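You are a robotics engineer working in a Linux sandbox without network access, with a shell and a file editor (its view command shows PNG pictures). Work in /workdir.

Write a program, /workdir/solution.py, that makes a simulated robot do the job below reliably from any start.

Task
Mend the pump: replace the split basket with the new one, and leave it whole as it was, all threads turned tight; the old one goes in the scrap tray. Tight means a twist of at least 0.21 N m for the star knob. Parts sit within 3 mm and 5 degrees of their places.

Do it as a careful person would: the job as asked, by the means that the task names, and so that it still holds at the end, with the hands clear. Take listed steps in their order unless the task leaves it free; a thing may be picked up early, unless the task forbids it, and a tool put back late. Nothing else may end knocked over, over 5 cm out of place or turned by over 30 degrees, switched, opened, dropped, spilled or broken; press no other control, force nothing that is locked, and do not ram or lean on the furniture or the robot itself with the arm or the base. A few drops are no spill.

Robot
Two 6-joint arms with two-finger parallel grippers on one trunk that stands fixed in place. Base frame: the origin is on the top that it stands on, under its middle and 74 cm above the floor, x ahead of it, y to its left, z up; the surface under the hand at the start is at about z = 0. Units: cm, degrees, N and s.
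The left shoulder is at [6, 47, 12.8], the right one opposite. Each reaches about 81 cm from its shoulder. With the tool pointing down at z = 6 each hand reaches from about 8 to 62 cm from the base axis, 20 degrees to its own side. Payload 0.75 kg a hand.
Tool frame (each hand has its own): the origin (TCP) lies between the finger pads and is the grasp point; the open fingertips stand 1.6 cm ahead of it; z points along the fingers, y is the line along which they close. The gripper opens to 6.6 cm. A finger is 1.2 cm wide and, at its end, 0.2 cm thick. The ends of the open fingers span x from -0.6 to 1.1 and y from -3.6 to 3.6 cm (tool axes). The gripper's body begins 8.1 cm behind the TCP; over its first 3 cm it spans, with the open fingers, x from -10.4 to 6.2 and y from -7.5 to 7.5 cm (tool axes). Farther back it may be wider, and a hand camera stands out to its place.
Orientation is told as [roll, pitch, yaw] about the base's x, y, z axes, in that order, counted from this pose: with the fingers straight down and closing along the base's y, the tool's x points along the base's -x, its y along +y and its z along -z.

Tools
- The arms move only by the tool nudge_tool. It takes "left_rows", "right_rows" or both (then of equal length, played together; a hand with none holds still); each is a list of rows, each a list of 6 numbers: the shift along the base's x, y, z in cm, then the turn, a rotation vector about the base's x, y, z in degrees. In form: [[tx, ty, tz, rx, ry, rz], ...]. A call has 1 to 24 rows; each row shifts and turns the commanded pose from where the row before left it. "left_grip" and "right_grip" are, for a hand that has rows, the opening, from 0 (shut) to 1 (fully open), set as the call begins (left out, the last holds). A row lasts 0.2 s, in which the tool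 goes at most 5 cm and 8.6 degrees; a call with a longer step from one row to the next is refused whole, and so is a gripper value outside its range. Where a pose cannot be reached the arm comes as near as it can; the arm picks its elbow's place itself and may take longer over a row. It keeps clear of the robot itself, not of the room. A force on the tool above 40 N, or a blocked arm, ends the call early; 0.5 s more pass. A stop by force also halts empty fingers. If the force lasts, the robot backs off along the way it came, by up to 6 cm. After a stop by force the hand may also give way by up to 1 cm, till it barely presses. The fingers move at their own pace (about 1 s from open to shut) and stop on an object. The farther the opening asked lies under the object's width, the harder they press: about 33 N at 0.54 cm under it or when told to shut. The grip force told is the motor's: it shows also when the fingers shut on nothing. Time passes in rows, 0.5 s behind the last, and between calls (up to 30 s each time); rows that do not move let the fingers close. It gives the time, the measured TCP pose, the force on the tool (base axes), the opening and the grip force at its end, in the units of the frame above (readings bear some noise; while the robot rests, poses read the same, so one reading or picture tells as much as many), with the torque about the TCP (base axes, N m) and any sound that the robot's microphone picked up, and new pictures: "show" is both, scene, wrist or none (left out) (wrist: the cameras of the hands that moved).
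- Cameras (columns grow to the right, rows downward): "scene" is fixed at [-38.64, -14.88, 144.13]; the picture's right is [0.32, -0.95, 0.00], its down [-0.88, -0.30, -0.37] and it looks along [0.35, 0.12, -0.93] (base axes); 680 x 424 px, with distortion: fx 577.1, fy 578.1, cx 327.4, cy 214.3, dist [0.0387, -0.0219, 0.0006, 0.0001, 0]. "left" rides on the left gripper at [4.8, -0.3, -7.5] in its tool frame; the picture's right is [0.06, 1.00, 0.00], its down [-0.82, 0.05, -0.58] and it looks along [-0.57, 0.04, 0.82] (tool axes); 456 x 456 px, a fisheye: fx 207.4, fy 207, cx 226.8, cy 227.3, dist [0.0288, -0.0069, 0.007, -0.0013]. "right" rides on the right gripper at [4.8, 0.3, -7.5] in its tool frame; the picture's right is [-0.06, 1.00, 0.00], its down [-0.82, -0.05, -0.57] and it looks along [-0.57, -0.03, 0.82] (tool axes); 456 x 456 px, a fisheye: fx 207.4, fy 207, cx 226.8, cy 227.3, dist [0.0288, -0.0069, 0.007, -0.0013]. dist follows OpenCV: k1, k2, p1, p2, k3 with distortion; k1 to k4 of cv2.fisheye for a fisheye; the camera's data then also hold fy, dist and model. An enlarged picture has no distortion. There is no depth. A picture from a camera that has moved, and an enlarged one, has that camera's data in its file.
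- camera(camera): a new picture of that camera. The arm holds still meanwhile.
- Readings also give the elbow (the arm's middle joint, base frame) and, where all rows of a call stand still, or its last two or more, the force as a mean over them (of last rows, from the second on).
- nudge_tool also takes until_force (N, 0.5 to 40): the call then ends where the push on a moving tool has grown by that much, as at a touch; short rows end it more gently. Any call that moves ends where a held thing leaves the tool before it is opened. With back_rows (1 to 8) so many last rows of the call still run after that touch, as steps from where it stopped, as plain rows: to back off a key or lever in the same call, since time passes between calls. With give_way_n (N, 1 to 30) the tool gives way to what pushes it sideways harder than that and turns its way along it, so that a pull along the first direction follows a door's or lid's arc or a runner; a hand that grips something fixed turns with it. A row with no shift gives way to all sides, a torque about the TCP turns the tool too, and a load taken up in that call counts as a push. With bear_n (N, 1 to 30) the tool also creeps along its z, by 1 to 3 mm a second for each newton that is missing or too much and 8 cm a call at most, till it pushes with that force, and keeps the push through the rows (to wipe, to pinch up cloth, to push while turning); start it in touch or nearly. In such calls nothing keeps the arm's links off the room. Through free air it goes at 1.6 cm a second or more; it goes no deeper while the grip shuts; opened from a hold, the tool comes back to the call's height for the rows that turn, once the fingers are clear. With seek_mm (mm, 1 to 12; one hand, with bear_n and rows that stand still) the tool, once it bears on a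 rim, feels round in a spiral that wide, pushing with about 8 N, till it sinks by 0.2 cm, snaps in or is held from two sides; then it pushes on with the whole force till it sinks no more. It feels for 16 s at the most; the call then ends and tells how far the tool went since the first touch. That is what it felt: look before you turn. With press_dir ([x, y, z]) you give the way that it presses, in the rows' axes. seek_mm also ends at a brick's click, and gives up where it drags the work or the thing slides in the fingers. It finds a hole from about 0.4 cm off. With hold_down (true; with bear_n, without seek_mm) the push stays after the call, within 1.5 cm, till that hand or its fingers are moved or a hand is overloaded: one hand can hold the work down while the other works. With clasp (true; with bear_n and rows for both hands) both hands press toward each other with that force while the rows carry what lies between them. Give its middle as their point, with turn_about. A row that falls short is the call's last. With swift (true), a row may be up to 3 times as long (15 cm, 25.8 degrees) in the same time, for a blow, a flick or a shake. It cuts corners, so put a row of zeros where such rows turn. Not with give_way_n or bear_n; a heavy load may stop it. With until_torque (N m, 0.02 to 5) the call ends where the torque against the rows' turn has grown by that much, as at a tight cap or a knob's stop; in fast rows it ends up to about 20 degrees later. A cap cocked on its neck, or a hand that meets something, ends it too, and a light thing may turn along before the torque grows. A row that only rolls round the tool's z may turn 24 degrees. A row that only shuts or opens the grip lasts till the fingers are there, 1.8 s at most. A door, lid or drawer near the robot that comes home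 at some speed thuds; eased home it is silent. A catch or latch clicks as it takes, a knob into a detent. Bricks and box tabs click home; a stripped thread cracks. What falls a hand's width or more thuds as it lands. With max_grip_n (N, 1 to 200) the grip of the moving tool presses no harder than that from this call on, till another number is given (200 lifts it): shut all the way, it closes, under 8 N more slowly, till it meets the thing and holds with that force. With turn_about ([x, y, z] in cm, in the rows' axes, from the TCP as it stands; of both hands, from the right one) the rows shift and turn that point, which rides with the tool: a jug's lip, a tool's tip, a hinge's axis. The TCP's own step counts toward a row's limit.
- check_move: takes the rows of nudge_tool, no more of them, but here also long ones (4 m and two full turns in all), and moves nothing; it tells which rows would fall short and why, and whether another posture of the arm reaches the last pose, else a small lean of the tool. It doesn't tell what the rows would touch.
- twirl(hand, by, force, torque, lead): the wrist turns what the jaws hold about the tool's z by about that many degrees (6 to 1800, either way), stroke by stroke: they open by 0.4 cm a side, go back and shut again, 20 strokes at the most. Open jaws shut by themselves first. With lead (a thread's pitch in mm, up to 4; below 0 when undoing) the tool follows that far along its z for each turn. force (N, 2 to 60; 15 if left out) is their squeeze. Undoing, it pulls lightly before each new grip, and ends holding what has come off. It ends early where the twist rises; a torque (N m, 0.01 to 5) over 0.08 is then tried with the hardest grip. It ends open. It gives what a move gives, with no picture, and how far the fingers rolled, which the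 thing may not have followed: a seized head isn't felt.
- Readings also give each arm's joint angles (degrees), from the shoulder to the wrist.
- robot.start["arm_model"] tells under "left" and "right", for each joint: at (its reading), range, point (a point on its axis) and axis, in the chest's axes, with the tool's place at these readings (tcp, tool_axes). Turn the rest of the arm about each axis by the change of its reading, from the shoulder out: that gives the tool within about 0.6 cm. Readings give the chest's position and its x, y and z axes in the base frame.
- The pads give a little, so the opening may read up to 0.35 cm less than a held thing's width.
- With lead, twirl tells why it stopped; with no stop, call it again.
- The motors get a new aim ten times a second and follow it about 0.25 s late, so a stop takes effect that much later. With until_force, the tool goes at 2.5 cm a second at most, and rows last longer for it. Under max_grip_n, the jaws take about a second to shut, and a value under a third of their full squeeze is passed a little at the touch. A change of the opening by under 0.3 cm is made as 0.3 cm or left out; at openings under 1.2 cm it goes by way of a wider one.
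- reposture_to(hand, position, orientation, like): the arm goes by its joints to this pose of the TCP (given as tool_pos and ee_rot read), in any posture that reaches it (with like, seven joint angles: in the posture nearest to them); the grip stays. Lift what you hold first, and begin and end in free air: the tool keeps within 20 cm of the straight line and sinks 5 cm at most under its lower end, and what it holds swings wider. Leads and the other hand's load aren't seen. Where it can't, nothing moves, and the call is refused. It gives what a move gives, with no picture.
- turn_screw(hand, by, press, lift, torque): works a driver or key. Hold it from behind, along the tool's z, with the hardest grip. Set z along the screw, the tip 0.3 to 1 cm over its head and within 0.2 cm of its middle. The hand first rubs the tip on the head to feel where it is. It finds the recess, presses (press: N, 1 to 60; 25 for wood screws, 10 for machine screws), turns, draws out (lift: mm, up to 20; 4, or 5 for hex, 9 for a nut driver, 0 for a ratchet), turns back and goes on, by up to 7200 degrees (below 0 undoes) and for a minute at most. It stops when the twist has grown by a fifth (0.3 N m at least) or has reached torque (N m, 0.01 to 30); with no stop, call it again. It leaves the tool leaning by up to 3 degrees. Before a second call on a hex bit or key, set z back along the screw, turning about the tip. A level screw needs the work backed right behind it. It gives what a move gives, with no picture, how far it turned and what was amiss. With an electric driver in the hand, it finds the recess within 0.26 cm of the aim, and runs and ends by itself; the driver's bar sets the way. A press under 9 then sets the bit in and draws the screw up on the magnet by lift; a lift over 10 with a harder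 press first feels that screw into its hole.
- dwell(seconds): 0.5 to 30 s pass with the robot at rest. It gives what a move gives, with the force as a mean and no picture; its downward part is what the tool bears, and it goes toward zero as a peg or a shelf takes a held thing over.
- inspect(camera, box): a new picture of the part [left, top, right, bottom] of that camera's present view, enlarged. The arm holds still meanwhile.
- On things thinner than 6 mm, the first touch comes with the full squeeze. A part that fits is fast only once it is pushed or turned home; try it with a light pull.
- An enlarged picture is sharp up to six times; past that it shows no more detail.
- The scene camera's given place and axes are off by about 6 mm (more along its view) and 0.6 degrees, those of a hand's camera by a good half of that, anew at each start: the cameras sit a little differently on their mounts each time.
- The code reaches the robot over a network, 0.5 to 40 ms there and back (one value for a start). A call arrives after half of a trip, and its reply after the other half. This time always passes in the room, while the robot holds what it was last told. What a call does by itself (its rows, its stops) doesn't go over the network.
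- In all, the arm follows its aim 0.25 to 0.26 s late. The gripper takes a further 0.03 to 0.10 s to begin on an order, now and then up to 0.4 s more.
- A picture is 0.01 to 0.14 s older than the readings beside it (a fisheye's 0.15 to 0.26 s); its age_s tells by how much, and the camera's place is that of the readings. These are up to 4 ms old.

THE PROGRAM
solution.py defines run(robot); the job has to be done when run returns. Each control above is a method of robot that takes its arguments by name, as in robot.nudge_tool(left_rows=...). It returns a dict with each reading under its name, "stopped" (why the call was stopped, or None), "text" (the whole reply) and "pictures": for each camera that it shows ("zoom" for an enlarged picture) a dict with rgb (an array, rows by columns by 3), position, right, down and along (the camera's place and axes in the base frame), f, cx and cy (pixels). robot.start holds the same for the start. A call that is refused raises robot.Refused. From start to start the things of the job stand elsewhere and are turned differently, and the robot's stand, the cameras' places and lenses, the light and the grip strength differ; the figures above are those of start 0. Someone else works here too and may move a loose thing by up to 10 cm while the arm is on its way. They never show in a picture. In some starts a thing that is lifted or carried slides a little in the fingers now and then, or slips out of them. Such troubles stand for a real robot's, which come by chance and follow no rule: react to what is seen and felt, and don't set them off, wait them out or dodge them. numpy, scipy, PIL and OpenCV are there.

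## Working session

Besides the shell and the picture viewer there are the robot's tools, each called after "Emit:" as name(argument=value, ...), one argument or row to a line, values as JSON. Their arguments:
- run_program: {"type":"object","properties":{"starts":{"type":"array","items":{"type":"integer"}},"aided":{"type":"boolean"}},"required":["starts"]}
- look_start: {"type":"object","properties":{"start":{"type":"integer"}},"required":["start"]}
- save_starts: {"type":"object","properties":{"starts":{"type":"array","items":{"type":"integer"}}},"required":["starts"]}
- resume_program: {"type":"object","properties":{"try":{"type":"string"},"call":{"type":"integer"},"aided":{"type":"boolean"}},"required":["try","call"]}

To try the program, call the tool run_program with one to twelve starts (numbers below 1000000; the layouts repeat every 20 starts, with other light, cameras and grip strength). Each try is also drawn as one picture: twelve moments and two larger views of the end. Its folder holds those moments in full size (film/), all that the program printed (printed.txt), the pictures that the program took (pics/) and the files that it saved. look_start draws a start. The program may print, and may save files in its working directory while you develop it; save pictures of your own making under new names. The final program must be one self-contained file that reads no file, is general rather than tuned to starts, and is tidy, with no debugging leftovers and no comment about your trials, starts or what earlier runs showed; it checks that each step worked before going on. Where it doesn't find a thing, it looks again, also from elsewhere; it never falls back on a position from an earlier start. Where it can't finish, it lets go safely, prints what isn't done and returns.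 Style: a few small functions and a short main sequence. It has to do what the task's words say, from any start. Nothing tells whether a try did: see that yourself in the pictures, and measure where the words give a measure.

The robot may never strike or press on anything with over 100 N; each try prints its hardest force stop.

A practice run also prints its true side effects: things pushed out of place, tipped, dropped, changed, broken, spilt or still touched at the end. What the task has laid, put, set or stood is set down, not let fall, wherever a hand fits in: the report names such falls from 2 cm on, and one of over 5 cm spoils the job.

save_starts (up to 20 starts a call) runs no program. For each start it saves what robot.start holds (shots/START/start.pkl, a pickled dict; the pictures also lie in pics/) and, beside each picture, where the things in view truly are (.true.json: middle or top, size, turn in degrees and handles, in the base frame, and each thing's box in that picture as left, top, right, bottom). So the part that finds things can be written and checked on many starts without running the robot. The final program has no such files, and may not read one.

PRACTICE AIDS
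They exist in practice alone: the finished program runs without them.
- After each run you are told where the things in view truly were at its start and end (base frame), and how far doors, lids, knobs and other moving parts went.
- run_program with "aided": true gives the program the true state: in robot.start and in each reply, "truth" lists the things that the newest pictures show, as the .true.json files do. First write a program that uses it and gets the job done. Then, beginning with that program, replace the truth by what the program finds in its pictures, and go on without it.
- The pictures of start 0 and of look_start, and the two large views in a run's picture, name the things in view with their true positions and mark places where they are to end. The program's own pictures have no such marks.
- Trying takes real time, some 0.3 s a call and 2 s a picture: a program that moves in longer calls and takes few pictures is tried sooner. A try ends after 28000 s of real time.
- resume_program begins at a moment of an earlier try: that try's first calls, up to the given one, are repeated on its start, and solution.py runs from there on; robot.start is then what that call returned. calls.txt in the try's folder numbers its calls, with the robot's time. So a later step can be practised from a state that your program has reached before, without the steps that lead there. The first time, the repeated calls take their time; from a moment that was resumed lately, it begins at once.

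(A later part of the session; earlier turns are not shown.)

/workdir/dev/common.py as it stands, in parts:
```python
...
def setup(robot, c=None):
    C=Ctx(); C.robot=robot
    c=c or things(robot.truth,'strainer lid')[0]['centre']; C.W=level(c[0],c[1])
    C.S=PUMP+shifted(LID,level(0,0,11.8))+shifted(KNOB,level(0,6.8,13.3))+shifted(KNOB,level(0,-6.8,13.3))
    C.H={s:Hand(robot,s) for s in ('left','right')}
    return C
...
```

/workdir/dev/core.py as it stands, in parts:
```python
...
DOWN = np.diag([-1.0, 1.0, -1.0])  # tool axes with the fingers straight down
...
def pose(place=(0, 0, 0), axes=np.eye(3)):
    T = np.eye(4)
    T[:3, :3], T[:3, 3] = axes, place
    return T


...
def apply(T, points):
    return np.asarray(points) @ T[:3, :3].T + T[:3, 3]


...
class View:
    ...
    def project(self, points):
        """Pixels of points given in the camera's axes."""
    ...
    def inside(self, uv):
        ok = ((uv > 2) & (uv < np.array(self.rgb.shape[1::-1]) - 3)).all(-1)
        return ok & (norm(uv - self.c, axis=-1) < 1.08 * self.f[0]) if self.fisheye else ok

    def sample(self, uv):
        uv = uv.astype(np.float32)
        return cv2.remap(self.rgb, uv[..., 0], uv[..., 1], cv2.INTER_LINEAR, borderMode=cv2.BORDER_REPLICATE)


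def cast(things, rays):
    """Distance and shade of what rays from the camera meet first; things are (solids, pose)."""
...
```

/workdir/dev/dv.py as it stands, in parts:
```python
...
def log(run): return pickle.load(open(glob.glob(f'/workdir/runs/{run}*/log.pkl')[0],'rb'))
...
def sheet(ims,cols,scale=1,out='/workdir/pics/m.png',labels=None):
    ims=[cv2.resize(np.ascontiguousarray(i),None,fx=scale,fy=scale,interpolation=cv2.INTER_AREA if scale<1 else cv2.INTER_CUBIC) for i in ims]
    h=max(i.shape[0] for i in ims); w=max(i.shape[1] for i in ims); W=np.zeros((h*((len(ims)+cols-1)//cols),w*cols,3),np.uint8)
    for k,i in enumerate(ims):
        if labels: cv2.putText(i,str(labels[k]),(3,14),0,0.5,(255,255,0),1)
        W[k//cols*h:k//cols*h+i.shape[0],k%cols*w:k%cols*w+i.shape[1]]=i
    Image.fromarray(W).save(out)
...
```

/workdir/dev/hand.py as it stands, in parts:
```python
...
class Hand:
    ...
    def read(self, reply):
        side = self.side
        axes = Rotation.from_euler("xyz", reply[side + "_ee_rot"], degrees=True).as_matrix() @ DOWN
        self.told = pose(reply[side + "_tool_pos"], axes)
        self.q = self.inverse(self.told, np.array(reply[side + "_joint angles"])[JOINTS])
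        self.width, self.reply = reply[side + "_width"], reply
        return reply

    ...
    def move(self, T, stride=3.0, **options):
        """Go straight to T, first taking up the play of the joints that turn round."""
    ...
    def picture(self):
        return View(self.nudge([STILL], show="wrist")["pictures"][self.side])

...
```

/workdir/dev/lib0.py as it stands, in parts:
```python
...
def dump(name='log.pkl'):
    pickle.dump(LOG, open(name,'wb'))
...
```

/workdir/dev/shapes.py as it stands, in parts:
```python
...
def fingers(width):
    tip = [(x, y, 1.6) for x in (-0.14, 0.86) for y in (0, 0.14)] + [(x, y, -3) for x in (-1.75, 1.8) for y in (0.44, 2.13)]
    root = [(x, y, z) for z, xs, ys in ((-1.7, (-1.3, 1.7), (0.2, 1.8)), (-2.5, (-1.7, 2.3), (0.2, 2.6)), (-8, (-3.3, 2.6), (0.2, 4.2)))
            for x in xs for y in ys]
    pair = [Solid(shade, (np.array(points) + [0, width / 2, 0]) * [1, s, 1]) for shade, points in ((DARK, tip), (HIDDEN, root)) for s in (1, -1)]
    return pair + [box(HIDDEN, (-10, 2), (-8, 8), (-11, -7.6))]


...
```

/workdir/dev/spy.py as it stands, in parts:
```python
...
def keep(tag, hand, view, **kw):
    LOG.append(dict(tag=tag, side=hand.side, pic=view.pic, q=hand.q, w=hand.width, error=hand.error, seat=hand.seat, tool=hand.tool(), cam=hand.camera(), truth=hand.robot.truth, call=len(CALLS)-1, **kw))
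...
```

Emit:
resume_program(
  try="017_start1",
  call=333,
  aided=true,
)

```text
start 1: the program ran to its end; ended at 544 s after 137 calls; force stops 0; side effects: poolpump knob2 is still touched; picture: runs/018_start1/film.png
truly, at the start (base frame, cm): new basket middle [15.8, 19.9, 4.0], turned -2.0 degrees; strainer lid middle [16.0, -1.0, 14.4], turned -90.0 degrees; star knob middle [16.0, 5.8, 15.1], turned -90.0 degrees; star knob middle [16.0, -7.8, 15.1], turned -90.0 degrees; poolpump scrap top [21.5, -28.4, 0.4], turned -115.0 degrees; pool pump middle [26.4, -1.0, 7.3], turned -90.0 degrees; scrap tray middle [21.5, -28.4, 1.4], turned -115.0 degrees; pool pump leaflet middle [45.2, 32.8, 13.3], turned -91.0 degrees
truly, at the end (base frame, cm): new basket middle [16.1, -0.9, 10.7], turned -1.0 degrees; strainer lid middle [15.9, -0.9, 14.4], turned -90.0 degrees; star knob middle [2.7, 22.8, 1.8], turned -150.0 degrees; star knob middle [16.0, -7.8, 15.1], turned 54.0 degrees; split basket middle [21.6, -28.3, 4.4], turned -90.0 degrees; poolpump scrap top [21.5, -28.3, 0.4], turned -115.0 degrees; pool pump middle [26.4, -1.0, 7.3], turned -90.0 degrees; scrap tray middle [21.5, -28.3, 1.4], turned -115.0 degrees; pool pump leaflet middle [45.2, 32.8, 13.3], turned -91.0 degrees
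7.8, 15.1], 79.0, 0) time_s: 530.4
tight 6 [-0.1  -0.04 13.53] q6 150.3 F [2.2, -1.7, 6.3] M [-0.44, 0.48, 0.43] w 2.81 ([16.0, -7.8, 15.1], 77.0, 0) time_s: 531.1
tight 7 [-0.1  -0.03 13.53] q6 151.9 F [2.2, -1.9, 6.8] M [-0.38, 0.33, 0.49] w 2.81 ([16.0, -7.8, 15.1], 75.0, 0) time_s: 531.8
tight 8 [-0.1  -0.04 13.53] q6 153.9 F [1.8, -2.3, 5.4] M [-0.51, 0.41, 0.48] w 2.81 ([16.0, -7.8, 15.1], 73.0, 0) time_s: 532.6
tight 9 [-0.1  -0.04 13.53] q6 156.2 F [0.3, -6.5, 1.0] M [-0.27, 0.44, 0.52] w 2.81 ([16.0, -7.8, 15.1], 71.0, 0) time_s: 533.3
tight 10 [-0.1  -0.03 13.53] q6 157.9 F [2.0, -3.0, 3.7] M [-0.46, 0.44, 0.6] w 2.81 ([16.0, -7.8, 15.1], 69.0, 0) time_s: 534.0
tight 11 [-0.1  -0.03 13.53] q6 159.7 F [1.3, -3.6, 2.5] M [-0.43, 0.43, 0.59] w 2.81 ([16.0, -7.8, 15.1], 68.0, 0) time_s: 534.8
tight 12 [-0.1  -0.03 13.53] q6 161.7 F [0.8, -2.6, 5.7] M [-0.48, 0.33, 0.61] w 2.81 ([16.0, -7.8, 15.1], 66.0, 0) time_s: 535.5
tight 13 [-0.09 -0.03 13.53] q6 163.7 F [2.5, 0.9, 6.9] M [-0.51, 0.32, 0.66] w 2.81 ([16.0, -7.8, 15.1], 64.0, 0) time_s: 536.2
tight 14 [-0.09 -0.04 13.54] q6 165.6 F [0.8, 0.2, 6.4] M [-0.52, 0.0, 0.7] w 2.81 ([16.0, -7.8, 15.1], 62.0, 0) time_s: 537.0
tight 15 [-0.08 -0.05 13.53] q6 167.6 F [1.8, -0.8, 3.5] M [-0.52, 0.03, 0.74] w 2.81 ([16.0, -7.8, 15.1], 60.0, 0) time_s: 537.7
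tight 16 [-0.07 -0.04 13.54] q6 169.4 F [2.0, 0.5, 6.7] M [-0.52, 0.14, 0.76] w 2.81 ([16.0, -7.8, 15.1], 59.0, 0) time_s: 538.5
tight 17 [-0.07 -0.05 13.53] q6 171.4 F [2.5, -0.6, 6.2] M [-0.54, -0.02, 0.82] w 2.81 ([16.0, -7.8, 15.1], 57.0, 0) time_s: 539.2
tight 18 [-0.06 -0.04 13.54] q6 173.1 F [2.7, -1.0, 3.9] M [-0.46, 0.0, 0.79] w 2.81 ([16.0, -7.8, 15.1], 55.0, 0) time_s: 539.9
tight 19 [-0.06 -0.04 13.54] q6 173.7 F [1.7, -0.8, 4.5] M [-0.56, -0.12, 0.75] w 2.81 ([16.0, -7.8, 15.1], 55.0, 0) time_s: 540.7
tight 20 [-0.06 -0.04 13.53] q6 174.1 F [0.9, 0.6, 4.4] M [-0.6, -0.25, 0.71] w 2.81 ([16.0, -7.8, 15.1], 54.0, 0) time_s: 541.4
tight 21 [-0.06 -0.03 13.54] q6 174.3 F [-0.8, -2.3, 2.3] M [-0.49, -0.68, 0.32] w 2.81 ([16.0, -7.8, 15.1], 54.0, 0) time_s: 542.1
tight 22 [-0.04 -0.03 13.53] q6 174.4 F [-0.9, -2.4, 2.5] M [-0.5, -0.57, 0.54] w 2.81 ([16.0, -7.8, 15.1], 54.0, 0) time_s: 542.9
tight 23 [-0.04 -0.02 13.53] q6 174.4 F [-0.6, 0.9, 3.1] M [-0.53, -0.55, 0.4] w 2.81 ([16.0, -7.8, 15.1], 54.0, 0) time_s: 543.6
tight 24 [-0.02 -0.   13.53] q6 174.5 F [-1.4, -1.8, 1.2] M [-0.54, -0.65, 0.36] w 2.81 ([16.0, -7.8, 15.1], 54.0, 0) time_s: 544.3
```

```bash
cd /workdir; cut -c1-190 runs/018*/printed.txt | grep -v '^step' | head -45; grep '^step' runs/018*/printed.txt | tail -8
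```

```text
lid [ 0.11 -0.08 17.39] yaw 0 tilt [0.05 0.36] w 1.31 F [3.1, 11.3, 7.2] M [-0.19, 0.38, 0.04] time_s: 396.8 [([15.9, -1.1, 14.4], -90.0, 0)]
[-0.05 -0.05 11.84  0.12  0.03  0.16]
look r 0.95 [ 0.05  0.   -0.05 -0.09 -0.02 -0.12]
see 0.79 [ 0.05  0.13 -0.06  0.02 -0.04 -0.35]
grip [-10.9  -18.9    3.64] yaw -1 tilt [ 0.1  -0.18] w 2.81 F [-0.5, 2.6, 7.9] M [-0.22, -0.06, 0.07] time_s: 406.6 [([2.7, 22.8, 1.8], -150.0, 0), ([5.0, -19.9, 1.8], -30.0, 0)]
see 0.77 [ 0.02 -0.03 -0.02 -0.04 -0.06 -0.22]
look r 0.87 [-0.01  0.01  0.01 -0.07  0.02 -0.03]
see 0.88 [ 0.   -0.01  0.01 -0.15  0.01  0.07]
[-0.05  0.02  0.08  0.24  0.14  0.33]
look r 0.82 [-0.    0.    0.01 -0.07  0.02 -0.03]
see 0.91 [ 0.01 -0.01  0.01 -0.08  0.12  0.11]
over [-0.03 -6.76 18.65] yaw 120 tilt [0.23 0.35] w 2.81 F [3.2, 7.6, 0.3] M [0.1, -0.02, -0.01] time_s: 417.9 [([2.7, 22.8, 1.8], -150.0, 0), ([16.0, -7.8, 16.8], 90.0, 0)]
CHECKPOINT knob 353
over [ 0.02  0.02 14.7 ] q6 -42.9 F [1.7, 4.0, 2.3] M [-0.07, -0.03, -0.08] w 2.81 ([15.9, -7.8, 16.5], 90.0, 1) time_s: 418.9
down [-0.01 -0.02 13.9 ] q6 -42.8 F [2.6, 2.7, 10.3] M [-0.31, 0.14, 0.09] w 2.81 ([16.0, -7.8, 15.7], 90.0, 0) time_s: 419.6
turn 0 [ 0.06 -0.11 13.8 ] q6 137.2 F [1.7, 4.1, 7.8] M [-0.11, 0.02, 0.11] w 2.81 ([16.0, -7.8, 15.6], -90.0, 0) time_s: 421.8
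turn 1 [ 0.17 -0.04 13.78] q6 136.3 F [0.2, 8.5, 9.9] M [-0.49, 0.31, 0.11] w 2.81 ([16.0, -7.8, 15.6], 90.0, 0) time_s: 429.6
turn 2 [ 0.09 -0.05 13.83] q6 136.3 F [1.6, 4.8, 6.4] M [-0.38, -0.03, 0.07] w 2.81 ([16.0, -7.8, 15.5], -90.0, 0) time_s: 437.5
turn 3 [ 0.19 -0.07 13.91] q6 136.0 F [0.5, 10.0, -1.0] M [-0.17, -0.12, 0.12] w 2.81 ([16.0, -7.8, 15.5], 91.0, 0) time_s: 445.3
turn 4 [ 0.09 -0.06 13.58] q6 135.9 F [2.9, 8.9, 0.4] M [-0.17, -0.24, 0.1] w 2.81 ([16.0, -7.8, 15.5], -89.0, 0) time_s: 453.8
turn 5 [ 0.11 -0.06 13.65] q6 136.1 F [2.4, 9.9, 0.2] M [-0.23, -0.02, 0.06] w 2.81 ([16.0, -7.8, 15.4], 91.0, 0) time_s: 461.6
turn 6 [ 0.27 -0.06 13.64] q6 135.8 F [1.1, 8.2, 8.6] M [-0.32, 0.09, 0.11] w 2.81 ([16.0, -7.8, 15.3], -90.0, 0) time_s: 471.8
turn 7 [ 0.21 -0.05 13.62] q6 135.7 F [-0.6, 0.9, 6.3] M [-0.31, 0.24, 0.08] w 2.81 ([16.0, -7.8, 15.3], 91.0, 0) time_s: 482.9
turn 8 [ 0.18 -0.06 13.72] q6 135.9 F [2.5, 11.9, 0.9] M [-0.4, 0.08, 0.1] w 2.81 ([16.0, -7.8, 15.3], -89.0, 0) time_s: 490.9
turn 9 [-0.06 -0.07 13.61] q6 136.4 F [1.5, -0.1, 7.0] M [-0.52, 0.09, 0.11] w 2.81 ([16.0, -7.8, 15.2], 91.0, 0) time_s: 501.2
turn 10 [ 0.01 -0.05 13.56] q6 136.6 F [1.6, 1.8, 5.4] M [-0.23, 0.24, 0.06] w 2.81 ([16.0, -7.8, 15.1], -90.0, 0) time_s: 507.7
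tight 0 [-0.09 -0.05 13.53] q6 138.3 F [-0.2, -2.6, 6.5] M [-0.39, 0.13, 0.28] w 2.81 ([16.0, -7.8, 15.1], 89.0, 0) time_s: 526.7
tight 1 [-0.1  -0.05 13.53] q6 140.4 F [0.6, -5.8, 5.9] M [-0.36, 0.29, 0.29] w 2.81 ([16.0, -7.8, 15.1], 86.0, 0) time_s: 527.4
tight 2 [-0.09 -0.04 13.53] q6 142.4 F [0.2, -5.2, 6.7] M [-0.2, 0.25, 0.34] w 2.81 ([16.0, -7.8, 15.1], 84.0, 0) time_s: 528.2
tight 3 [-0.09 -0.04 13.53] q6 144.1 F [1.4, -3.0, 6.5] M [-0.43, 0.22, 0.34] w 2.81 ([16.0, -7.8, 15.1], 83.0, 0) time_s: 528.9
tight 4 [-0.09 -0.04 13.53] q6 146.3 F [2.3, -1.5, 7.2] M [-0.39, 0.37, 0.37] w 2.81 ([16.0, -7.8, 15.1], 81.0, 0) time_s: 529.6
tight 5 [-0.1  -0.04 13.53] q6 148.0 F [1.2, -1.9, 6.5] M [-0.39, 0.34, 0.38] w 2.81 ([16.0, -7.8, 15.1], 79.0, 0) time_s: 530.4
tight 6 [-0.1  -0.04 13.53] q6 150.3 F [2.2, -1.7, 6.3] M [-0.44, 0.48, 0.43] w 2.81 ([16.0, -7.8, 15.1], 77.0, 0) time_s: 531.1
tight 7 [-0.1  -0.03 13.53] q6 151.9 F [2.2, -1.9, 6.8] M [-0.38, 0.33, 0.49] w 2.81 ([16.0, -7.8, 15.1], 75.0, 0) time_s: 531.8
tight 8 [-0.1  -0.04 13.53] q6 153.9 F [1.8, -2.3, 5.4] M [-0.51, 0.41, 0.48] w 2.81 ([16.0, -7.8, 15.1], 73.0, 0) time_s: 532.6
tight 9 [-0.1  -0.04 13.53] q6 156.2 F [0.3, -6.5, 1.0] M [-0.27, 0.44, 0.52] w 2.81 ([16.0, -7.8, 15.1], 71.0, 0) time_s: 533.3
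tight 10 [-0.1  -0.03 13.53] q6 157.9 F [2.0, -3.0, 3.7] M [-0.46, 0.44, 0.6] w 2.81 ([16.0, -7.8, 15.1], 69.0, 0) time_s: 534.0
tight 11 [-0.1  -0.03 13.53] q6 159.7 F [1.3, -3.6, 2.5] M [-0.43, 0.43, 0.59] w 2.81 ([16.0, -7.8, 15.1], 68.0, 0) time_s: 534.8
tight 12 [-0.1  -0.03 13.53] q6 161.7 F [0.8, -2.6, 5.7] M [-0.48, 0.33, 0.61] w 2.81 ([16.0, -7.8, 15.1], 66.0, 0) time_s: 535.5
tight 13 [-0.09 -0.03 13.53] q6 163.7 F [2.5, 0.9, 6.9] M [-0.51, 0.32, 0.66] w 2.81 ([16.0, -7.8, 15.1], 64.0, 0) time_s: 536.2
tight 14 [-0.09 -0.04 13.54] q6 165.6 F [0.8, 0.2, 6.4] M [-0.52, 0.0, 0.7] w 2.81 ([16.0, -7.8, 15.1], 62.0, 0) time_s: 537.0
tight 15 [-0.08 -0.05 13.53] q6 167.6 F [1.8, -0.8, 3.5] M [-0.52, 0.03, 0.74] w 2.81 ([16.0, -7.8, 15.1], 60.0, 0) time_s: 537.7
tight 16 [-0.07 -0.04 13.54] q6 169.4 F [2.0, 0.5, 6.7] M [-0.52, 0.14, 0.76] w 2.81 ([16.0, -7.8, 15.1], 59.0, 0) time_s: 538.5
tight 17 [-0.07 -0.05 13.53] q6 171.4 F [2.5, -0.6, 6.2] M [-0.54, -0.02, 0.82] w 2.81 ([16.0, -7.8, 15.1], 57.0, 0) time_s: 539.2
tight 18 [-0.06 -0.04 13.54] q6 173.1 F [2.7, -1.0, 3.9] M [-0.46, 0.0, 0.79] w 2.81 ([16.0, -7.8, 15.1], 55.0, 0) time_s: 539.9
step 11 10 [-0.01 -0.14 13.54] q6 66.2 F [1.4, 0.5, 4.4] M [-0.43, -0.24, 0.1] w 2.81 ([16.0, -7.8, 15.1], 161.0, 0) time_s: 520.5
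step 11 11 [-0.03 -0.15 13.55] q6 76.2 F [0.2, -0.8, 4.3] M [-0.44, -0.23, 0.15] w 2.81 ([16.0, -7.8, 15.1], 151.0, 0) time_s: 521.4
step 11 12 [-0.05 -0.14 13.54] q6 86.4 F [0.8, -2.2, 3.3] M [-0.29, -0.28, 0.09] w 2.81 ([16.0, -7.8, 15.1], 140.0, 0) time_s: 522.2
step 11 13 [-0.05 -0.11 13.53] q6 96.2 F [1.7, 2.5, 6.9] M [-0.83, -0.06, 0.11] w 2.81 ([16.0, -7.8, 15.1], 131.0, 0) time_s: 522.9
step 11 14 [-0.05 -0.1  13.53] q6 106.2 F [0.8, 0.0, 5.8] M [-0.48, 0.0, 0.12] w 2.81 ([16.0, -7.8, 15.1], 121.0, 0) time_s: 523.6
step 11 15 [-0.07 -0.09 13.53] q6 116.1 F [1.4, -1.3, 5.4] M [-0.28, -0.18, 0.13] w 2.81 ([16.0, -7.8, 15.1], 111.0, 0) time_s: 524.4
step 11 16 [-0.09 -0.07 13.53] q6 126.3 F [0.5, -2.4, 6.4] M [-0.47, 0.03, 0.15] w 2.81 ([16.0, -7.8, 15.1], 101.0, 0) time_s: 525.2
step 11 17 [-0.09 -0.06 13.53] q6 136.1 F [-1.2, -6.6, 4.6] M [-0.14, -0.21, 0.25] w 2.81 ([16.0, -7.8, 15.1], 91.0, 0) time_s: 526.0
```

```bash
cd /workdir/dev; cat > e13.py <<'EOF'
def main(robot):
    C=setup(robot); L,R=C.H['left'],C.H['right']
    if abs(L.told[1,3])<100:
        for rows in ([[0,0,-3,0,0,0]],[[-25,-L.told[1,3],0,0,0,0],[90,0,0,0,0,0]]):
            r=robot.check_move(left_rows=rows); pickle.dump(r,open('cm%d.pkl'%len(rows),'wb'))
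    for h,sg in ((L,1),(R,-1)): h.move(pose((24,sg*38,32),DOWN),opening=6.6)
    for h,sg in ((L,1),(R,-1)):
        h.read(robot.dwell(seconds=0.5))
        h.move(pose((20,sg*24,33),DOWN)); keep('side',h,h.picture())
        h.move(pose((24,sg*12,28),DOWN)); keep('mid',h,h.picture())
        h.move(pose((24,sg*38,32),DOWN))
EOF
sed -i 's/c=c or things(robot.truth,.strainer lid.)\[0\]\[.centre.\]; C.W=level(c\[0\],c\[1\])/c=c or (things(robot.truth,"strainer lid") or [dict(centre=(20,0))])[0]["centre"]; C.W=level(c[0],c[1])/' common.py
cat core.py hand.py shapes.py spy.py common.py e13.py > ../solution.py
```

```text
(no output)
```

Emit:
run_program(
  starts=[0,2,4,5,6,7,9,12,13,15,16,19],
  aided=true,
)

```text
start 0: the program ran to its end; ended at 21 s after 16 calls; force stops 0; side effects: none; picture: runs/019_start0/film.png
truly, at the start (base frame, cm): new basket middle [4.8, 16.5, 4.0], turned -175.0 degrees; strainer lid middle [16.0, -1.0, 14.4], turned -90.0 degrees; star knob middle [16.0, 5.8, 15.1], turned -90.0 degrees; star knob middle [16.0, -7.8, 15.1], turned -90.0 degrees; poolpump scrap top [10.4, -25.5, 0.4], turned -95.0 degrees; pool pump middle [26.4, -1.0, 7.3], turned -90.0 degrees; pool pump leaflet middle [39.7, 31.5, 13.3], turned -88.0 degrees; scrap tray middle [10.4, -25.5, 1.4], turned -95.0 degrees
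truly, at the end (base frame, cm): new basket middle [4.8, 16.5, 4.0], turned -175.0 degrees; strainer lid middle [16.0, -1.0, 14.4], turned -90.0 degrees; star knob middle [16.0, 5.8, 15.1], turned -90.0 degrees; star knob middle [16.0, -7.8, 15.1], turned -90.0 degrees; poolpump scrap top [10.4, -25.5, 0.4], turned -95.0 degrees; pool pump leaflet middle [39.7, 31.5, 13.3], turned -88.0 degrees; scrap tray middle [10.4, -25.5, 1.4], turned -95.0 degrees; garden sliding door middle [41.7, 76.3, 39.4], slid to 125.0 (shut 0.0, open 125.0)
truly, parts that move: garden sliding door slides from 0 (shut) to 1250 (open) mm: 1250 at the start, 1250 to 1250 on the way, 1250 at the end

start 2: the program ran to its end; ended at 19 s after 16 calls; force stops 0; side effects: none; picture: runs/019_start2/film.png
truly, at the start (base frame, cm): new basket middle [17.7, 25.3, 4.0], turned -154.0 degrees; strainer lid middle [16.0, 4.0, 14.4], turned -90.0 degrees; star knob middle [16.0, 10.8, 15.1], turned -90.0 degrees; star knob middle [16.0, -2.8, 15.1], turned -90.0 degrees; poolpump scrap top [21.4, -23.8, 0.4], turned -71.0 degrees; pool pump middle [26.4, 4.0, 7.3], turned -90.0 degrees; pool pump leaflet middle [46.3, 37.1, 13.3], turned -97.0 degrees; scrap tray middle [21.4, -23.8, 1.4], turned -71.0 degrees
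truly, at the end (base frame, cm): new basket middle [17.7, 25.3, 4.0], turned -154.0 degrees; strainer lid middle [16.0, 4.0, 14.4], turned -90.0 degrees; star knob middle [16.0, 10.8, 15.1], turned -90.0 degrees; star knob middle [16.0, -2.8, 15.1], turned -90.0 degrees; poolpump scrap top [21.4, -23.8, 0.4], turned -71.0 degrees; pool pump leaflet middle [46.3, 37.1, 13.3], turned -97.0 degrees; scrap tray middle [21.4, -23.8, 1.4], turned -71.0 degrees; pool pump middle [26.4, 4.0, 7.3], turned -90.0 degrees

start 4: the program ran to its end; ended at 19 s after 16 calls; force stops 0; side effects: none; picture: runs/019_start4/film.png
truly, at the start (base frame, cm): new basket middle [29.7, 30.3, 4.0], turned 27.0 degrees; strainer lid middle [26.0, 4.0, 14.4], turned -90.0 degrees; star knob middle [26.0, 10.8, 15.1], turned -90.0 degrees; star knob middle [26.0, -2.8, 15.1], turned -90.0 degrees; poolpump scrap top [39.5, -26.5, 0.4], turned -94.0 degrees; pool pump middle [36.4, 4.0, 7.3], turned -90.0 degrees; pool pump leaflet middle [52.2, 38.8, 13.3], turned -75.0 degrees; scrap tray middle [39.5, -26.5, 1.4], turned -94.0 degrees
truly, at the end (base frame, cm): new basket middle [29.7, 30.3, 4.0], turned 27.0 degrees; strainer lid middle [26.0, 4.0, 14.4], turned -90.0 degrees; star knob middle [26.0, 10.8, 15.1], turned -90.0 degrees; star knob middle [26.0, -2.8, 15.1], turned -90.0 degrees; poolpump scrap top [39.5, -26.5, 0.4], turned -94.0 degrees; pool pump leaflet middle [52.2, 38.8, 13.3], turned -75.0 degrees; scrap tray middle [39.5, -26.5, 1.4], turned -94.0 degrees

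start 5: the program ran to its end; ended at 18 s after 16 calls; force stops 0; side effects: none; picture: runs/019_start5/film.png
truly, at the start (base frame, cm): new basket middle [9.5, 12.2, 4.0], turned -49.0 degrees; strainer lid middle [26.0, -6.0, 14.4], turned -90.0 degrees; star knob middle [26.0, 0.8, 15.1], turned -90.0 degrees; star knob middle [26.0, -12.8, 15.1], turned -90.0 degrees; poolpump scrap top [30.5, -37.9, 0.4], turned -74.0 degrees; scrap tray middle [30.5, -37.9, 1.4], turned -74.0 degrees; garden sliding door middle [51.7, 71.3, 39.4], slid to 125.0 (shut 0.0, open 125.0); pool pump middle [36.4, -6.0, 7.3], turned -90.0 degrees; pool pump leaflet middle [56.9, 27.7, 13.3], turned -92.0 degrees
truly, at the end (base frame, cm): new basket middle [9.5, 12.2, 4.0], turned -49.0 degrees; strainer lid middle [26.0, -6.0, 14.4], turned -90.0 degrees; star knob middle [26.0, 0.8, 15.1], turned -90.0 degrees; star knob middle [26.0, -12.8, 15.1], turned -90.0 degrees; poolpump scrap top [30.5, -37.9, 0.4], turned -74.0 degrees; scrap tray middle [30.5, -37.9, 1.4], turned -74.0 degrees; pool pump leaflet middle [56.9, 27.7, 13.3], turned -92.0 degrees; pool pump middle [36.4, -6.0, 7.3], turned -90.0 degrees; garden sliding door middle [51.7, 71.3, 39.4], slid to 125.0 (shut 0.0, open 125.0)
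truly, parts that move: garden sliding door slides from 0 (shut) to 1250 (open) mm: 1250 at the start, 1250 to 1250 on the way, 1250 at the end

start 6: the program ran to its end; ended at 21 s after 16 calls; force stops 0; side effects: none; picture: runs/019_start6/film.png
truly, at the start (base frame, cm): new basket middle [5.0, 11.5, 4.0], turned 180.0 degrees; strainer lid middle [21.0, -1.0, 14.4], turned -90.0 degrees; star knob middle [21.0, 5.8, 15.1], turned -90.0 degrees; star knob middle [21.0, -7.8, 15.1], turned -90.0 degrees; poolpump scrap top [25.5, -24.5, 0.4], turned -93.0 degrees; pool pump middle [31.4, -1.0, 7.3], turned -90.0 degrees; scrap tray middle [25.5, -24.5, 1.4], turned -93.0 degrees; pool pump leaflet middle [42.7, 33.3, 13.3], turned -93.0 degrees
truly, at the end (base frame, cm): new basket middle [5.0, 11.5, 4.0], turned 180.0 degrees; strainer lid middle [21.0, -1.0, 14.4], turned -90.0 degrees; star knob middle [21.0, 5.8, 15.1], turned -90.0 degrees; star knob middle [21.0, -7.8, 15.1], turned -90.0 degrees; poolpump scrap top [25.5, -24.5, 0.4], turned -93.0 degrees; pool pump leaflet middle [42.7, 33.3, 13.3], turned -93.0 degrees; scrap tray middle [25.5, -24.5, 1.4], turned -93.0 degrees; garden sliding door middle [46.7, 76.3, 39.4], slid to 125.0 (shut 0.0, open 125.0)
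truly, parts that move: garden sliding door slides from 0 (shut) to 1250 (open) mm: 1250 at the start, 1250 to 1250 on the way, 1250 at the end

start 7: the program ran to its end; ended at 20 s after 16 calls; force stops 0; side effects: none; picture: runs/019_start7/film.png
truly, at the start (base frame, cm): new basket middle [12.7, 26.2, 4.0], turned 132.0 degrees; strainer lid middle [16.0, 4.0, 14.4], turned -90.0 degrees; star knob middle [16.0, 10.8, 15.1], turned -90.0 degrees; star knob middle [16.0, -2.8, 15.1], turned -90.0 degrees; poolpump scrap top [28.9, -28.5, 0.4], turned -100.0 degrees; pool pump middle [26.4, 4.0, 7.3], turned -90.0 degrees; pool pump leaflet middle [39.7, 36.2, 13.3], turned -78.0 degrees; scrap tray middle [28.9, -28.5, 1.4], turned -100.0 degrees
truly, at the end (base frame, cm): new basket middle [12.7, 26.2, 4.0], turned 132.0 degrees; strainer lid middle [16.0, 4.0, 14.4], turned -90.0 degrees; star knob middle [16.0, 10.8, 15.1], turned -90.0 degrees; star knob middle [16.0, -2.8, 15.1], turned -90.0 degrees; poolpump scrap top [28.9, -28.5, 0.4], turned -100.0 degrees; pool pump leaflet middle [39.7, 36.2, 13.3], turned -78.0 degrees; scrap tray middle [28.9, -28.5, 1.4], turned -100.0 degrees; pool pump middle [26.4, 4.0, 7.3], turned -90.0 degrees

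start 9: the program ran to its end; ended at 19 s after 16 calls; force stops 0; side effects: none; picture: runs/019_start9/film.png
truly, at the start (base frame, cm): new basket middle [27.0, 36.4, 4.0], turned -112.0 degrees; strainer lid middle [26.0, 9.0, 14.4], turned -90.0 degrees; star knob middle [26.0, 15.8, 15.1], turned -90.0 degrees; star knob middle [26.0, 2.2, 15.1], turned -90.0 degrees; poolpump scrap top [15.9, -12.1, 0.4], turned -104.0 degrees; pool pump middle [36.4, 9.0, 7.3], turned -90.0 degrees; pool pump leaflet middle [54.9, 41.7, 13.3], turned -88.0 degrees
truly, at the end (base frame, cm): new basket middle [27.0, 36.4, 4.0], turned -112.0 degrees; strainer lid middle [26.0, 9.0, 14.4], turned -90.0 degrees; star knob middle [26.0, 15.8, 15.1], turned -90.0 degrees; star knob middle [26.0, 2.2, 15.1], turned -90.0 degrees; poolpump scrap top [15.9, -12.1, 0.4], turned -104.0 degrees; pool pump leaflet middle [54.9, 41.7, 13.3], turned -88.0 degrees; scrap tray middle [15.9, -12.1, 1.4], turned -104.0 degrees; pool pump middle [36.4, 9.0, 7.3], turned -90.0 degrees

start 12: the program ran to its end; ended at 19 s after 16 calls; force stops 0; side effects: none; picture: runs/019_start12/film.png
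truly, at the start (base frame, cm): new basket middle [22.1, 31.5, 4.0], turned 135.0 degrees; strainer lid middle [26.0, 9.0, 14.4], turned -90.0 degrees; star knob middle [26.0, 15.8, 15.1], turned -90.0 degrees; star knob middle [26.0, 2.2, 15.1], turned -90.0 degrees; poolpump scrap top [16.1, -13.3, 0.4], turned -104.0 degrees; pool pump middle [36.4, 9.0, 7.3], turned -90.0 degrees; pool pump leaflet middle [53.9, 42.7, 13.3], turned -97.0 degrees
truly, at the end (base frame, cm): new basket middle [22.1, 31.5, 4.0], turned 135.0 degrees; strainer lid middle [26.0, 9.0, 14.4], turned -90.0 degrees; star knob middle [26.0, 15.8, 15.1], turned -90.0 degrees; star knob middle [26.0, 2.2, 15.1], turned -90.0 degrees; poolpump scrap top [16.1, -13.3, 0.4], turned -104.0 degrees; pool pump leaflet middle [53.9, 42.7, 13.3], turned -97.0 degrees; scrap tray middle [16.1, -13.3, 1.4], turned -104.0 degrees; pool pump middle [36.4, 9.0, 7.3], turned -90.0 degrees

start 13: the program ran to its end; ended at 20 s after 16 calls; force stops 0; side effects: none; picture: runs/019_start13/film.png
truly, at the start (base frame, cm): new basket middle [12.7, 21.6, 4.0], turned -178.0 degrees; strainer lid middle [16.0, 4.0, 14.4], turned -90.0 degrees; star knob middle [16.0, 10.8, 15.1], turned -90.0 degrees; star knob middle [16.0, -2.8, 15.1], turned -90.0 degrees; poolpump scrap top [21.8, -27.5, 0.4], turned -77.0 degrees; pool pump middle [26.4, 4.0, 7.3], turned -90.0 degrees; pool pump leaflet middle [43.6, 40.1, 13.3], turned -97.0 degrees; scrap tray middle [21.8, -27.5, 1.4], turned -77.0 degrees
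truly, at the end (base frame, cm): new basket middle [12.7, 21.6, 4.0], turned -178.0 degrees; strainer lid middle [16.0, 4.0, 14.4], turned -90.0 degrees; star knob middle [16.0, 10.8, 15.1], turned -90.0 degrees; star knob middle [16.0, -2.8, 15.1], turned -90.0 degrees; poolpump scrap top [21.8, -27.5, 0.4], turned -77.0 degrees; pool pump leaflet middle [43.6, 40.1, 13.3], turned -97.0 degrees; scrap tray middle [21.8, -27.5, 1.4], turned -77.0 degrees; pool pump middle [26.4, 4.0, 7.3], turned -90.0 degrees

start 15: the program ran to its end; ended at 21 s after 16 calls; force stops 0; side effects: none; picture: runs/019_start15/film.png
truly, at the start (base frame, cm): new basket middle [9.0, 20.2, 4.0], turned 83.0 degrees; strainer lid middle [16.0, 4.0, 14.4], turned -90.0 degrees; star knob middle [16.0, 10.8, 15.1], turned -90.0 degrees; star knob middle [16.0, -2.8, 15.1], turned -90.0 degrees; poolpump scrap top [9.4, -20.4, 0.4], turned -86.0 degrees; pool pump middle [26.4, 4.0, 7.3], turned -90.0 degrees; pool pump leaflet middle [41.8, 38.9, 13.3], turned -73.0 degrees; scrap tray middle [9.4, -20.4, 1.4], turned -86.0 degrees
truly, at the end (base frame, cm): new basket middle [9.0, 20.2, 4.0], turned 83.0 degrees; strainer lid middle [16.0, 4.0, 14.4], turned -90.0 degrees; star knob middle [16.0, 10.8, 15.1], turned -90.0 degrees; star knob middle [16.0, -2.8, 15.1], turned -90.0 degrees; poolpump scrap top [9.4, -20.4, 0.4], turned -86.0 degrees; pool pump leaflet middle [41.8, 38.9, 13.3], turned -73.0 degrees; scrap tray middle [9.4, -20.4, 1.4], turned -86.0 degrees; pool pump middle [26.4, 4.0, 7.3], turned -90.0 degrees

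start 16: the program ran to its end; ended at 20 s after 16 calls; force stops 0; side effects: none; picture: runs/019_start16/film.png
truly, at the start (base frame, cm): new basket middle [19.7, 23.8, 4.0], turned -6.0 degrees; strainer lid middle [21.0, -1.0, 14.4], turned -90.0 degrees; star knob middle [21.0, 5.8, 15.1], turned -90.0 degrees; star knob middle [21.0, -7.8, 15.1], turned -90.0 degrees; poolpump scrap top [15.9, -29.0, 0.4], turned -115.0 degrees; pool pump middle [31.4, -1.0, 7.3], turned -90.0 degrees; scrap tray middle [15.9, -29.0, 1.4], turned -115.0 degrees; pool pump leaflet middle [39.0, 36.4, 13.3], turned -94.0 degrees
truly, at the end (base frame, cm): new basket middle [19.7, 23.8, 4.0], turned -6.0 degrees; strainer lid middle [21.0, -1.0, 14.4], turned -90.0 degrees; star knob middle [21.0, 5.8, 15.1], turned -90.0 degrees; star knob middle [21.0, -7.8, 15.1], turned -90.0 degrees; poolpump scrap top [15.9, -29.0, 0.4], turned -115.0 degrees; pool pump leaflet middle [39.0, 36.4, 13.3], turned -94.0 degrees; scrap tray middle [15.9, -29.0, 1.4], turned -115.0 degrees

start 19: the program ran to its end; ended at 19 s after 16 calls; force stops 0; side effects: none; picture: runs/019_start19/film.png
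truly, at the start (base frame, cm): new basket middle [17.4, 20.1, 4.0], turned -142.0 degrees; strainer lid middle [16.0, 4.0, 14.4], turned -90.0 degrees; star knob middle [16.0, 10.8, 15.1], turned -90.0 degrees; star knob middle [16.0, -2.8, 15.1], turned -90.0 degrees; poolpump scrap top [22.9, -24.6, 0.4], turned -65.0 degrees; pool pump middle [26.4, 4.0, 7.3], turned -90.0 degrees; pool pump leaflet middle [44.4, 37.5, 13.3], turned -93.0 degrees; scrap tray middle [22.9, -24.6, 1.4], turned -65.0 degrees
truly, at the end (base frame, cm): new basket middle [17.4, 20.1, 4.0], turned -142.0 degrees; strainer lid middle [16.0, 4.0, 14.4], turned -90.0 degrees; star knob middle [16.0, 10.8, 15.1], turned -90.0 degrees; star knob middle [16.0, -2.8, 15.1], turned -90.0 degrees; poolpump scrap top [22.9, -24.6, 0.4], turned -65.0 degrees; pool pump leaflet middle [44.4, 37.5, 13.3], turned -93.0 degrees; scrap tray middle [22.9, -24.6, 1.4], turned -65.0 degrees; pool pump middle [26.4, 4.0, 7.3], turned -90.0 degrees
```

```bash
cd /workdir; ls runs | tail -12 | tr '\n' ' '; python3 -c "
import pickle
for n in (1,2): print(pickle.load(open('runs/019_start0/cm%d.pkl'%n,'rb')))" | cut -c1-1500
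```

```text
019_start0 019_start12 019_start13 019_start15 019_start16 019_start19 019_start2 019_start4 019_start5 019_start6 019_start7 019_start9 {'stopped': None, 'text': 'every row is in reach', 'every row is in reach': '', 'truth': [{'name': 'new basket', 'centre': [4.8, 16.5, 4.0], 'size': [8.8, 8.8, 8.0], 'yaw': -175.0, 'tilt': 0, 'foot_top_z': [0.0, 8.0]}, {'name': 'strainer lid', 'centre': [16.0, -1.0, 14.4], 'size': [16.0, 11.4, 5.2], 'yaw': -90.0, 'tilt': 0, 'foot_top_z': [11.8, 17.0]}, {'name': 'star knob', 'centre': [16.0, 5.8, 15.1], 'size': [2.9, 3.4, 3.6], 'yaw': -90.0, 'tilt': 0, 'foot_top_z': [13.3, 16.9]}, {'name': 'star knob', 'centre': [16.0, -7.8, 15.1], 'size': [2.9, 3.4, 3.6], 'yaw': -90.0, 'tilt': 0, 'foot_top_z': [13.3, 16.9]}, {'name': 'poolpump scrap', 'top': [10.4, -25.5, 0.4], 'size': [16.4, 14.4], 'yaw': -95.0}, {'name': 'pool pump', 'centre': [26.4, -1.0, 7.3], 'size': [16.0, 38.4, 14.6], 'yaw': -90.0, 'tilt': 0, 'foot_top_z': [0.0, 14.6]}, {'name': 'pool pump leaflet', 'centre': [39.7, 31.5, 13.3], 'size': [42.0, 19.3, 26.5], 'yaw': -88.0, 'tilt': 0, 'foot_top_z': [0.0, 26.5]}, {'name': 'scrap tray', 'centre': [10.4, -25.5, 1.4], 'size': [17.0, 15.0, 2.8], 'yaw': -95.0, 'tilt': 0, 'foot_top_z': [0.0, 2.8]}], 'pictures': {}}
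{'stopped': None, 'text': 'left hand would fall short: row 1, 2 (row 1: joint 5 at its end (1 is at the shoulder); short by 4.1 cm and 0.0 degrees; no clear posture reaches the last pose from here)', 'left hand would fall short': 'row 1, 2 (row 1: joint 5 at its end (1 is at the shoulder); short by 4.1 cm and 0.0 degrees; no clear posture reaches the last pose from here)', 'truth': [{'name': 'new basket', 'centre': [4.8, 16.5, 4.0], 'size': [8.8, 8.8, 8.0], 'yaw': -175.0, 'tilt': 0, 'foot_top_z': [0.0, 8.0]}, {'name': 'strainer lid', 'centre': [16.0, -1.0, 14.4], 'size': [16.0, 11.4, 5.2], 'yaw': -90.0, 'tilt': 0, 'foot_top_z': [11.8, 17.0]}, {'name': 'star knob', 'centre': [16.0, 5.8, 15.1], 'size': [2.9, 3.4, 3.6], 'yaw': -90.0, 'tilt': 0, 'foot_top_z': [13.3, 16.9]}, {'name': 'star knob', 'centre': [16.0, -7.8, 15.1], 'size': [2.9, 3.4, 3.6], 'yaw': -90.0, 'tilt': 0, 'foot_top_z': [13.3, 16.9]}, {'name': 'poolpump scrap', 'top': [10.4, -25.5, 0.4], 'size': [16.4, 14.4], 'yaw': -95.0}, {'name': 'pool pump', 'centre': [26.4, -1.0, 7.3], 'size': [16.0, 38.4, 14.6], 'yaw': -90.0, 'tilt': 0, 'foot_top_z': [0.0, 14.6]}, {'name': 'pool pump leaflet', 'centre': [39.7, 31.5, 13.3], 'size': [42.0, 19.3, 26.5], 'yaw': -88.0, 'tilt': 0, 'foot_top_z': [0.0, 26.5]}, {'name': 'scrap tray', 'centre': [10.4, -25.5, 1.4], 'size': [17.0, 15.0, 2.8], 'yaw': -95.0, 'tilt': 0, 'foot_top_z': [0.0, 2.8]}], 'pictures': {}}
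```

```bash
cd /workdir/dev; python3 - <<'EOF'
exec(open('dv.py').read())
ims=[];lab=[]
for s in (0,2,4,5,6,7,9,12,13,15,16,19):
    L=pickle.load(open(f'/workdir/runs/019_start{s}/log.pkl','rb'))
    for l in L:
        if l['tag']=='side': ims.append(l['pic']['rgb'][:360]); lab.append(f"{s} {l['side']}")
sheet(ims,6,0.57,labels=lab)
EOF
```

```text
(no output)
```

View /workdir/pics/m.png

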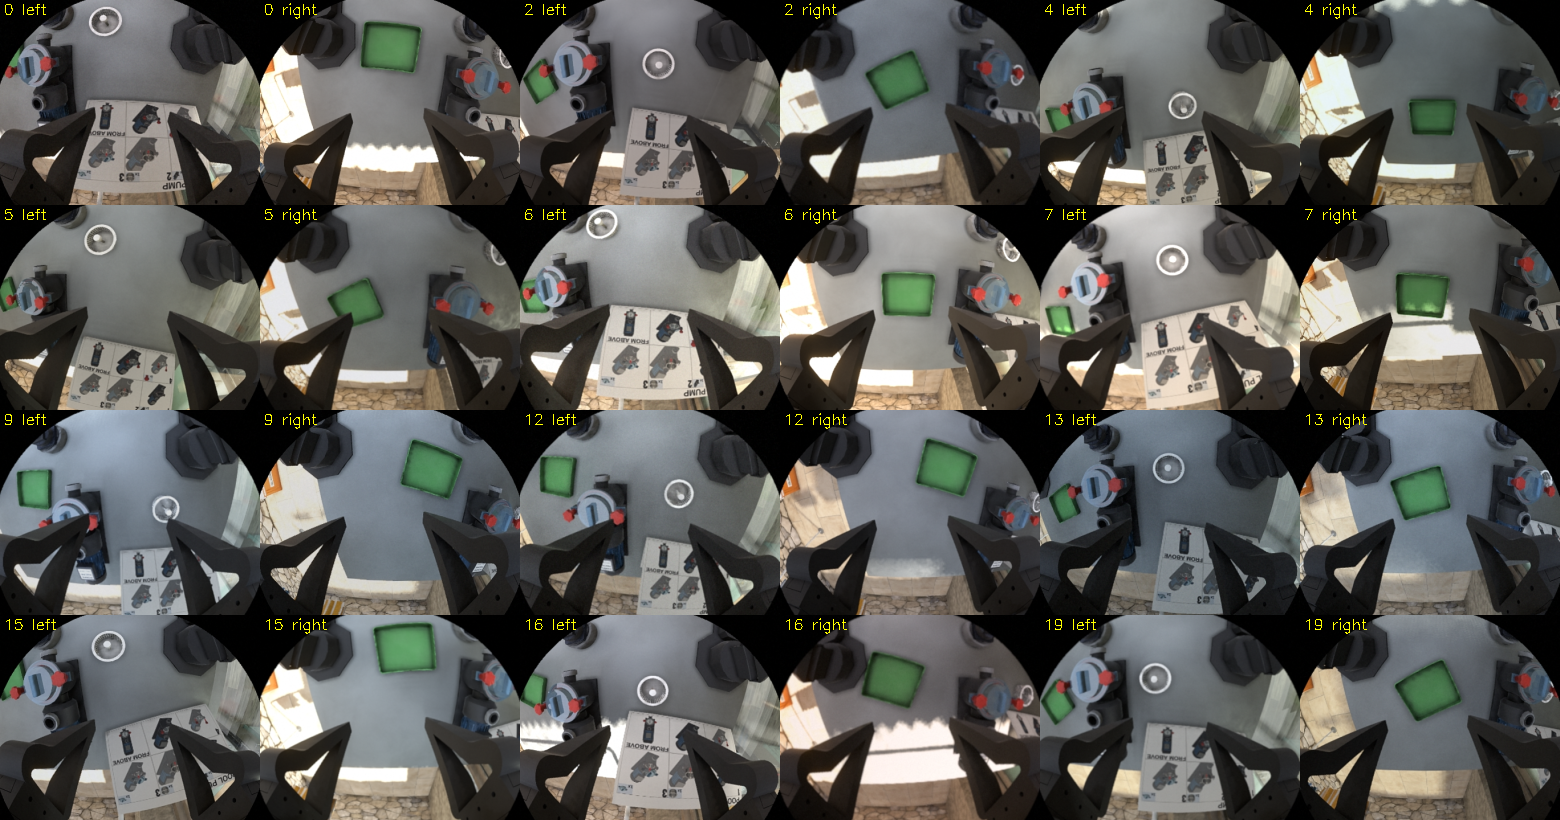

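```bash
cd /workdir/dev; cat > t6.py <<'EOF'
exec(open('dv.py').read())
CELL=0.4
GRID=np.stack(np.meshgrid(np.arange(-16,62,CELL),np.arange(-56,56,CELL),indexing='ij'),-1)
def top_view(view,cam,others,height):
    P=apply(inv(cam),np.dstack([GRID,np.full(GRID.shape[:2],height)]))
    uv=view.project(P); seen=view.inside(uv)
    seen[seen]=cast(others,P[seen])[0]>1
    return view.sample(uv),seen
ims=[];lab=[]
for s in (0,2,4,5,6,7,9,12,13,15,16,19):
    L=pickle.load(open(f'/workdir/runs/019_start{s}/log.pkl','rb'))
    for l in L:
        if l['tag']!='side': continue
        v=View(l['pic']); t=time.time()
        rgb,seen=top_view(v,l['cam'],[(fingers(l['w']),inv(l['cam'])@l['tool'])],0)
        g=np.log(cv2.GaussianBlur(rgb.mean(2),(0,0),1)+0.05); e=np.hypot(*np.gradient(g))
        bare=seen&(e<0.03)
        d=cv2.distanceTransform(bare.astype(np.uint8),cv2.DIST_L2,5)*CELL
        im=(rgb*255*seen[...,None]).astype(np.uint8); im[~bare&seen,0]=255; im[d>4,1]=200; im[d>9,2]=255
        im=im[::-1,::-1]; im=im[:,:170] if l['side']=='left' else im[:,110:]
        ims.append(im); lab.append(f"{s}")
print(time.time()-t)
sheet(ims,8,1.15,labels=lab)
EOF
python3 t6.py
```

```text
0.0379941463470459
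```

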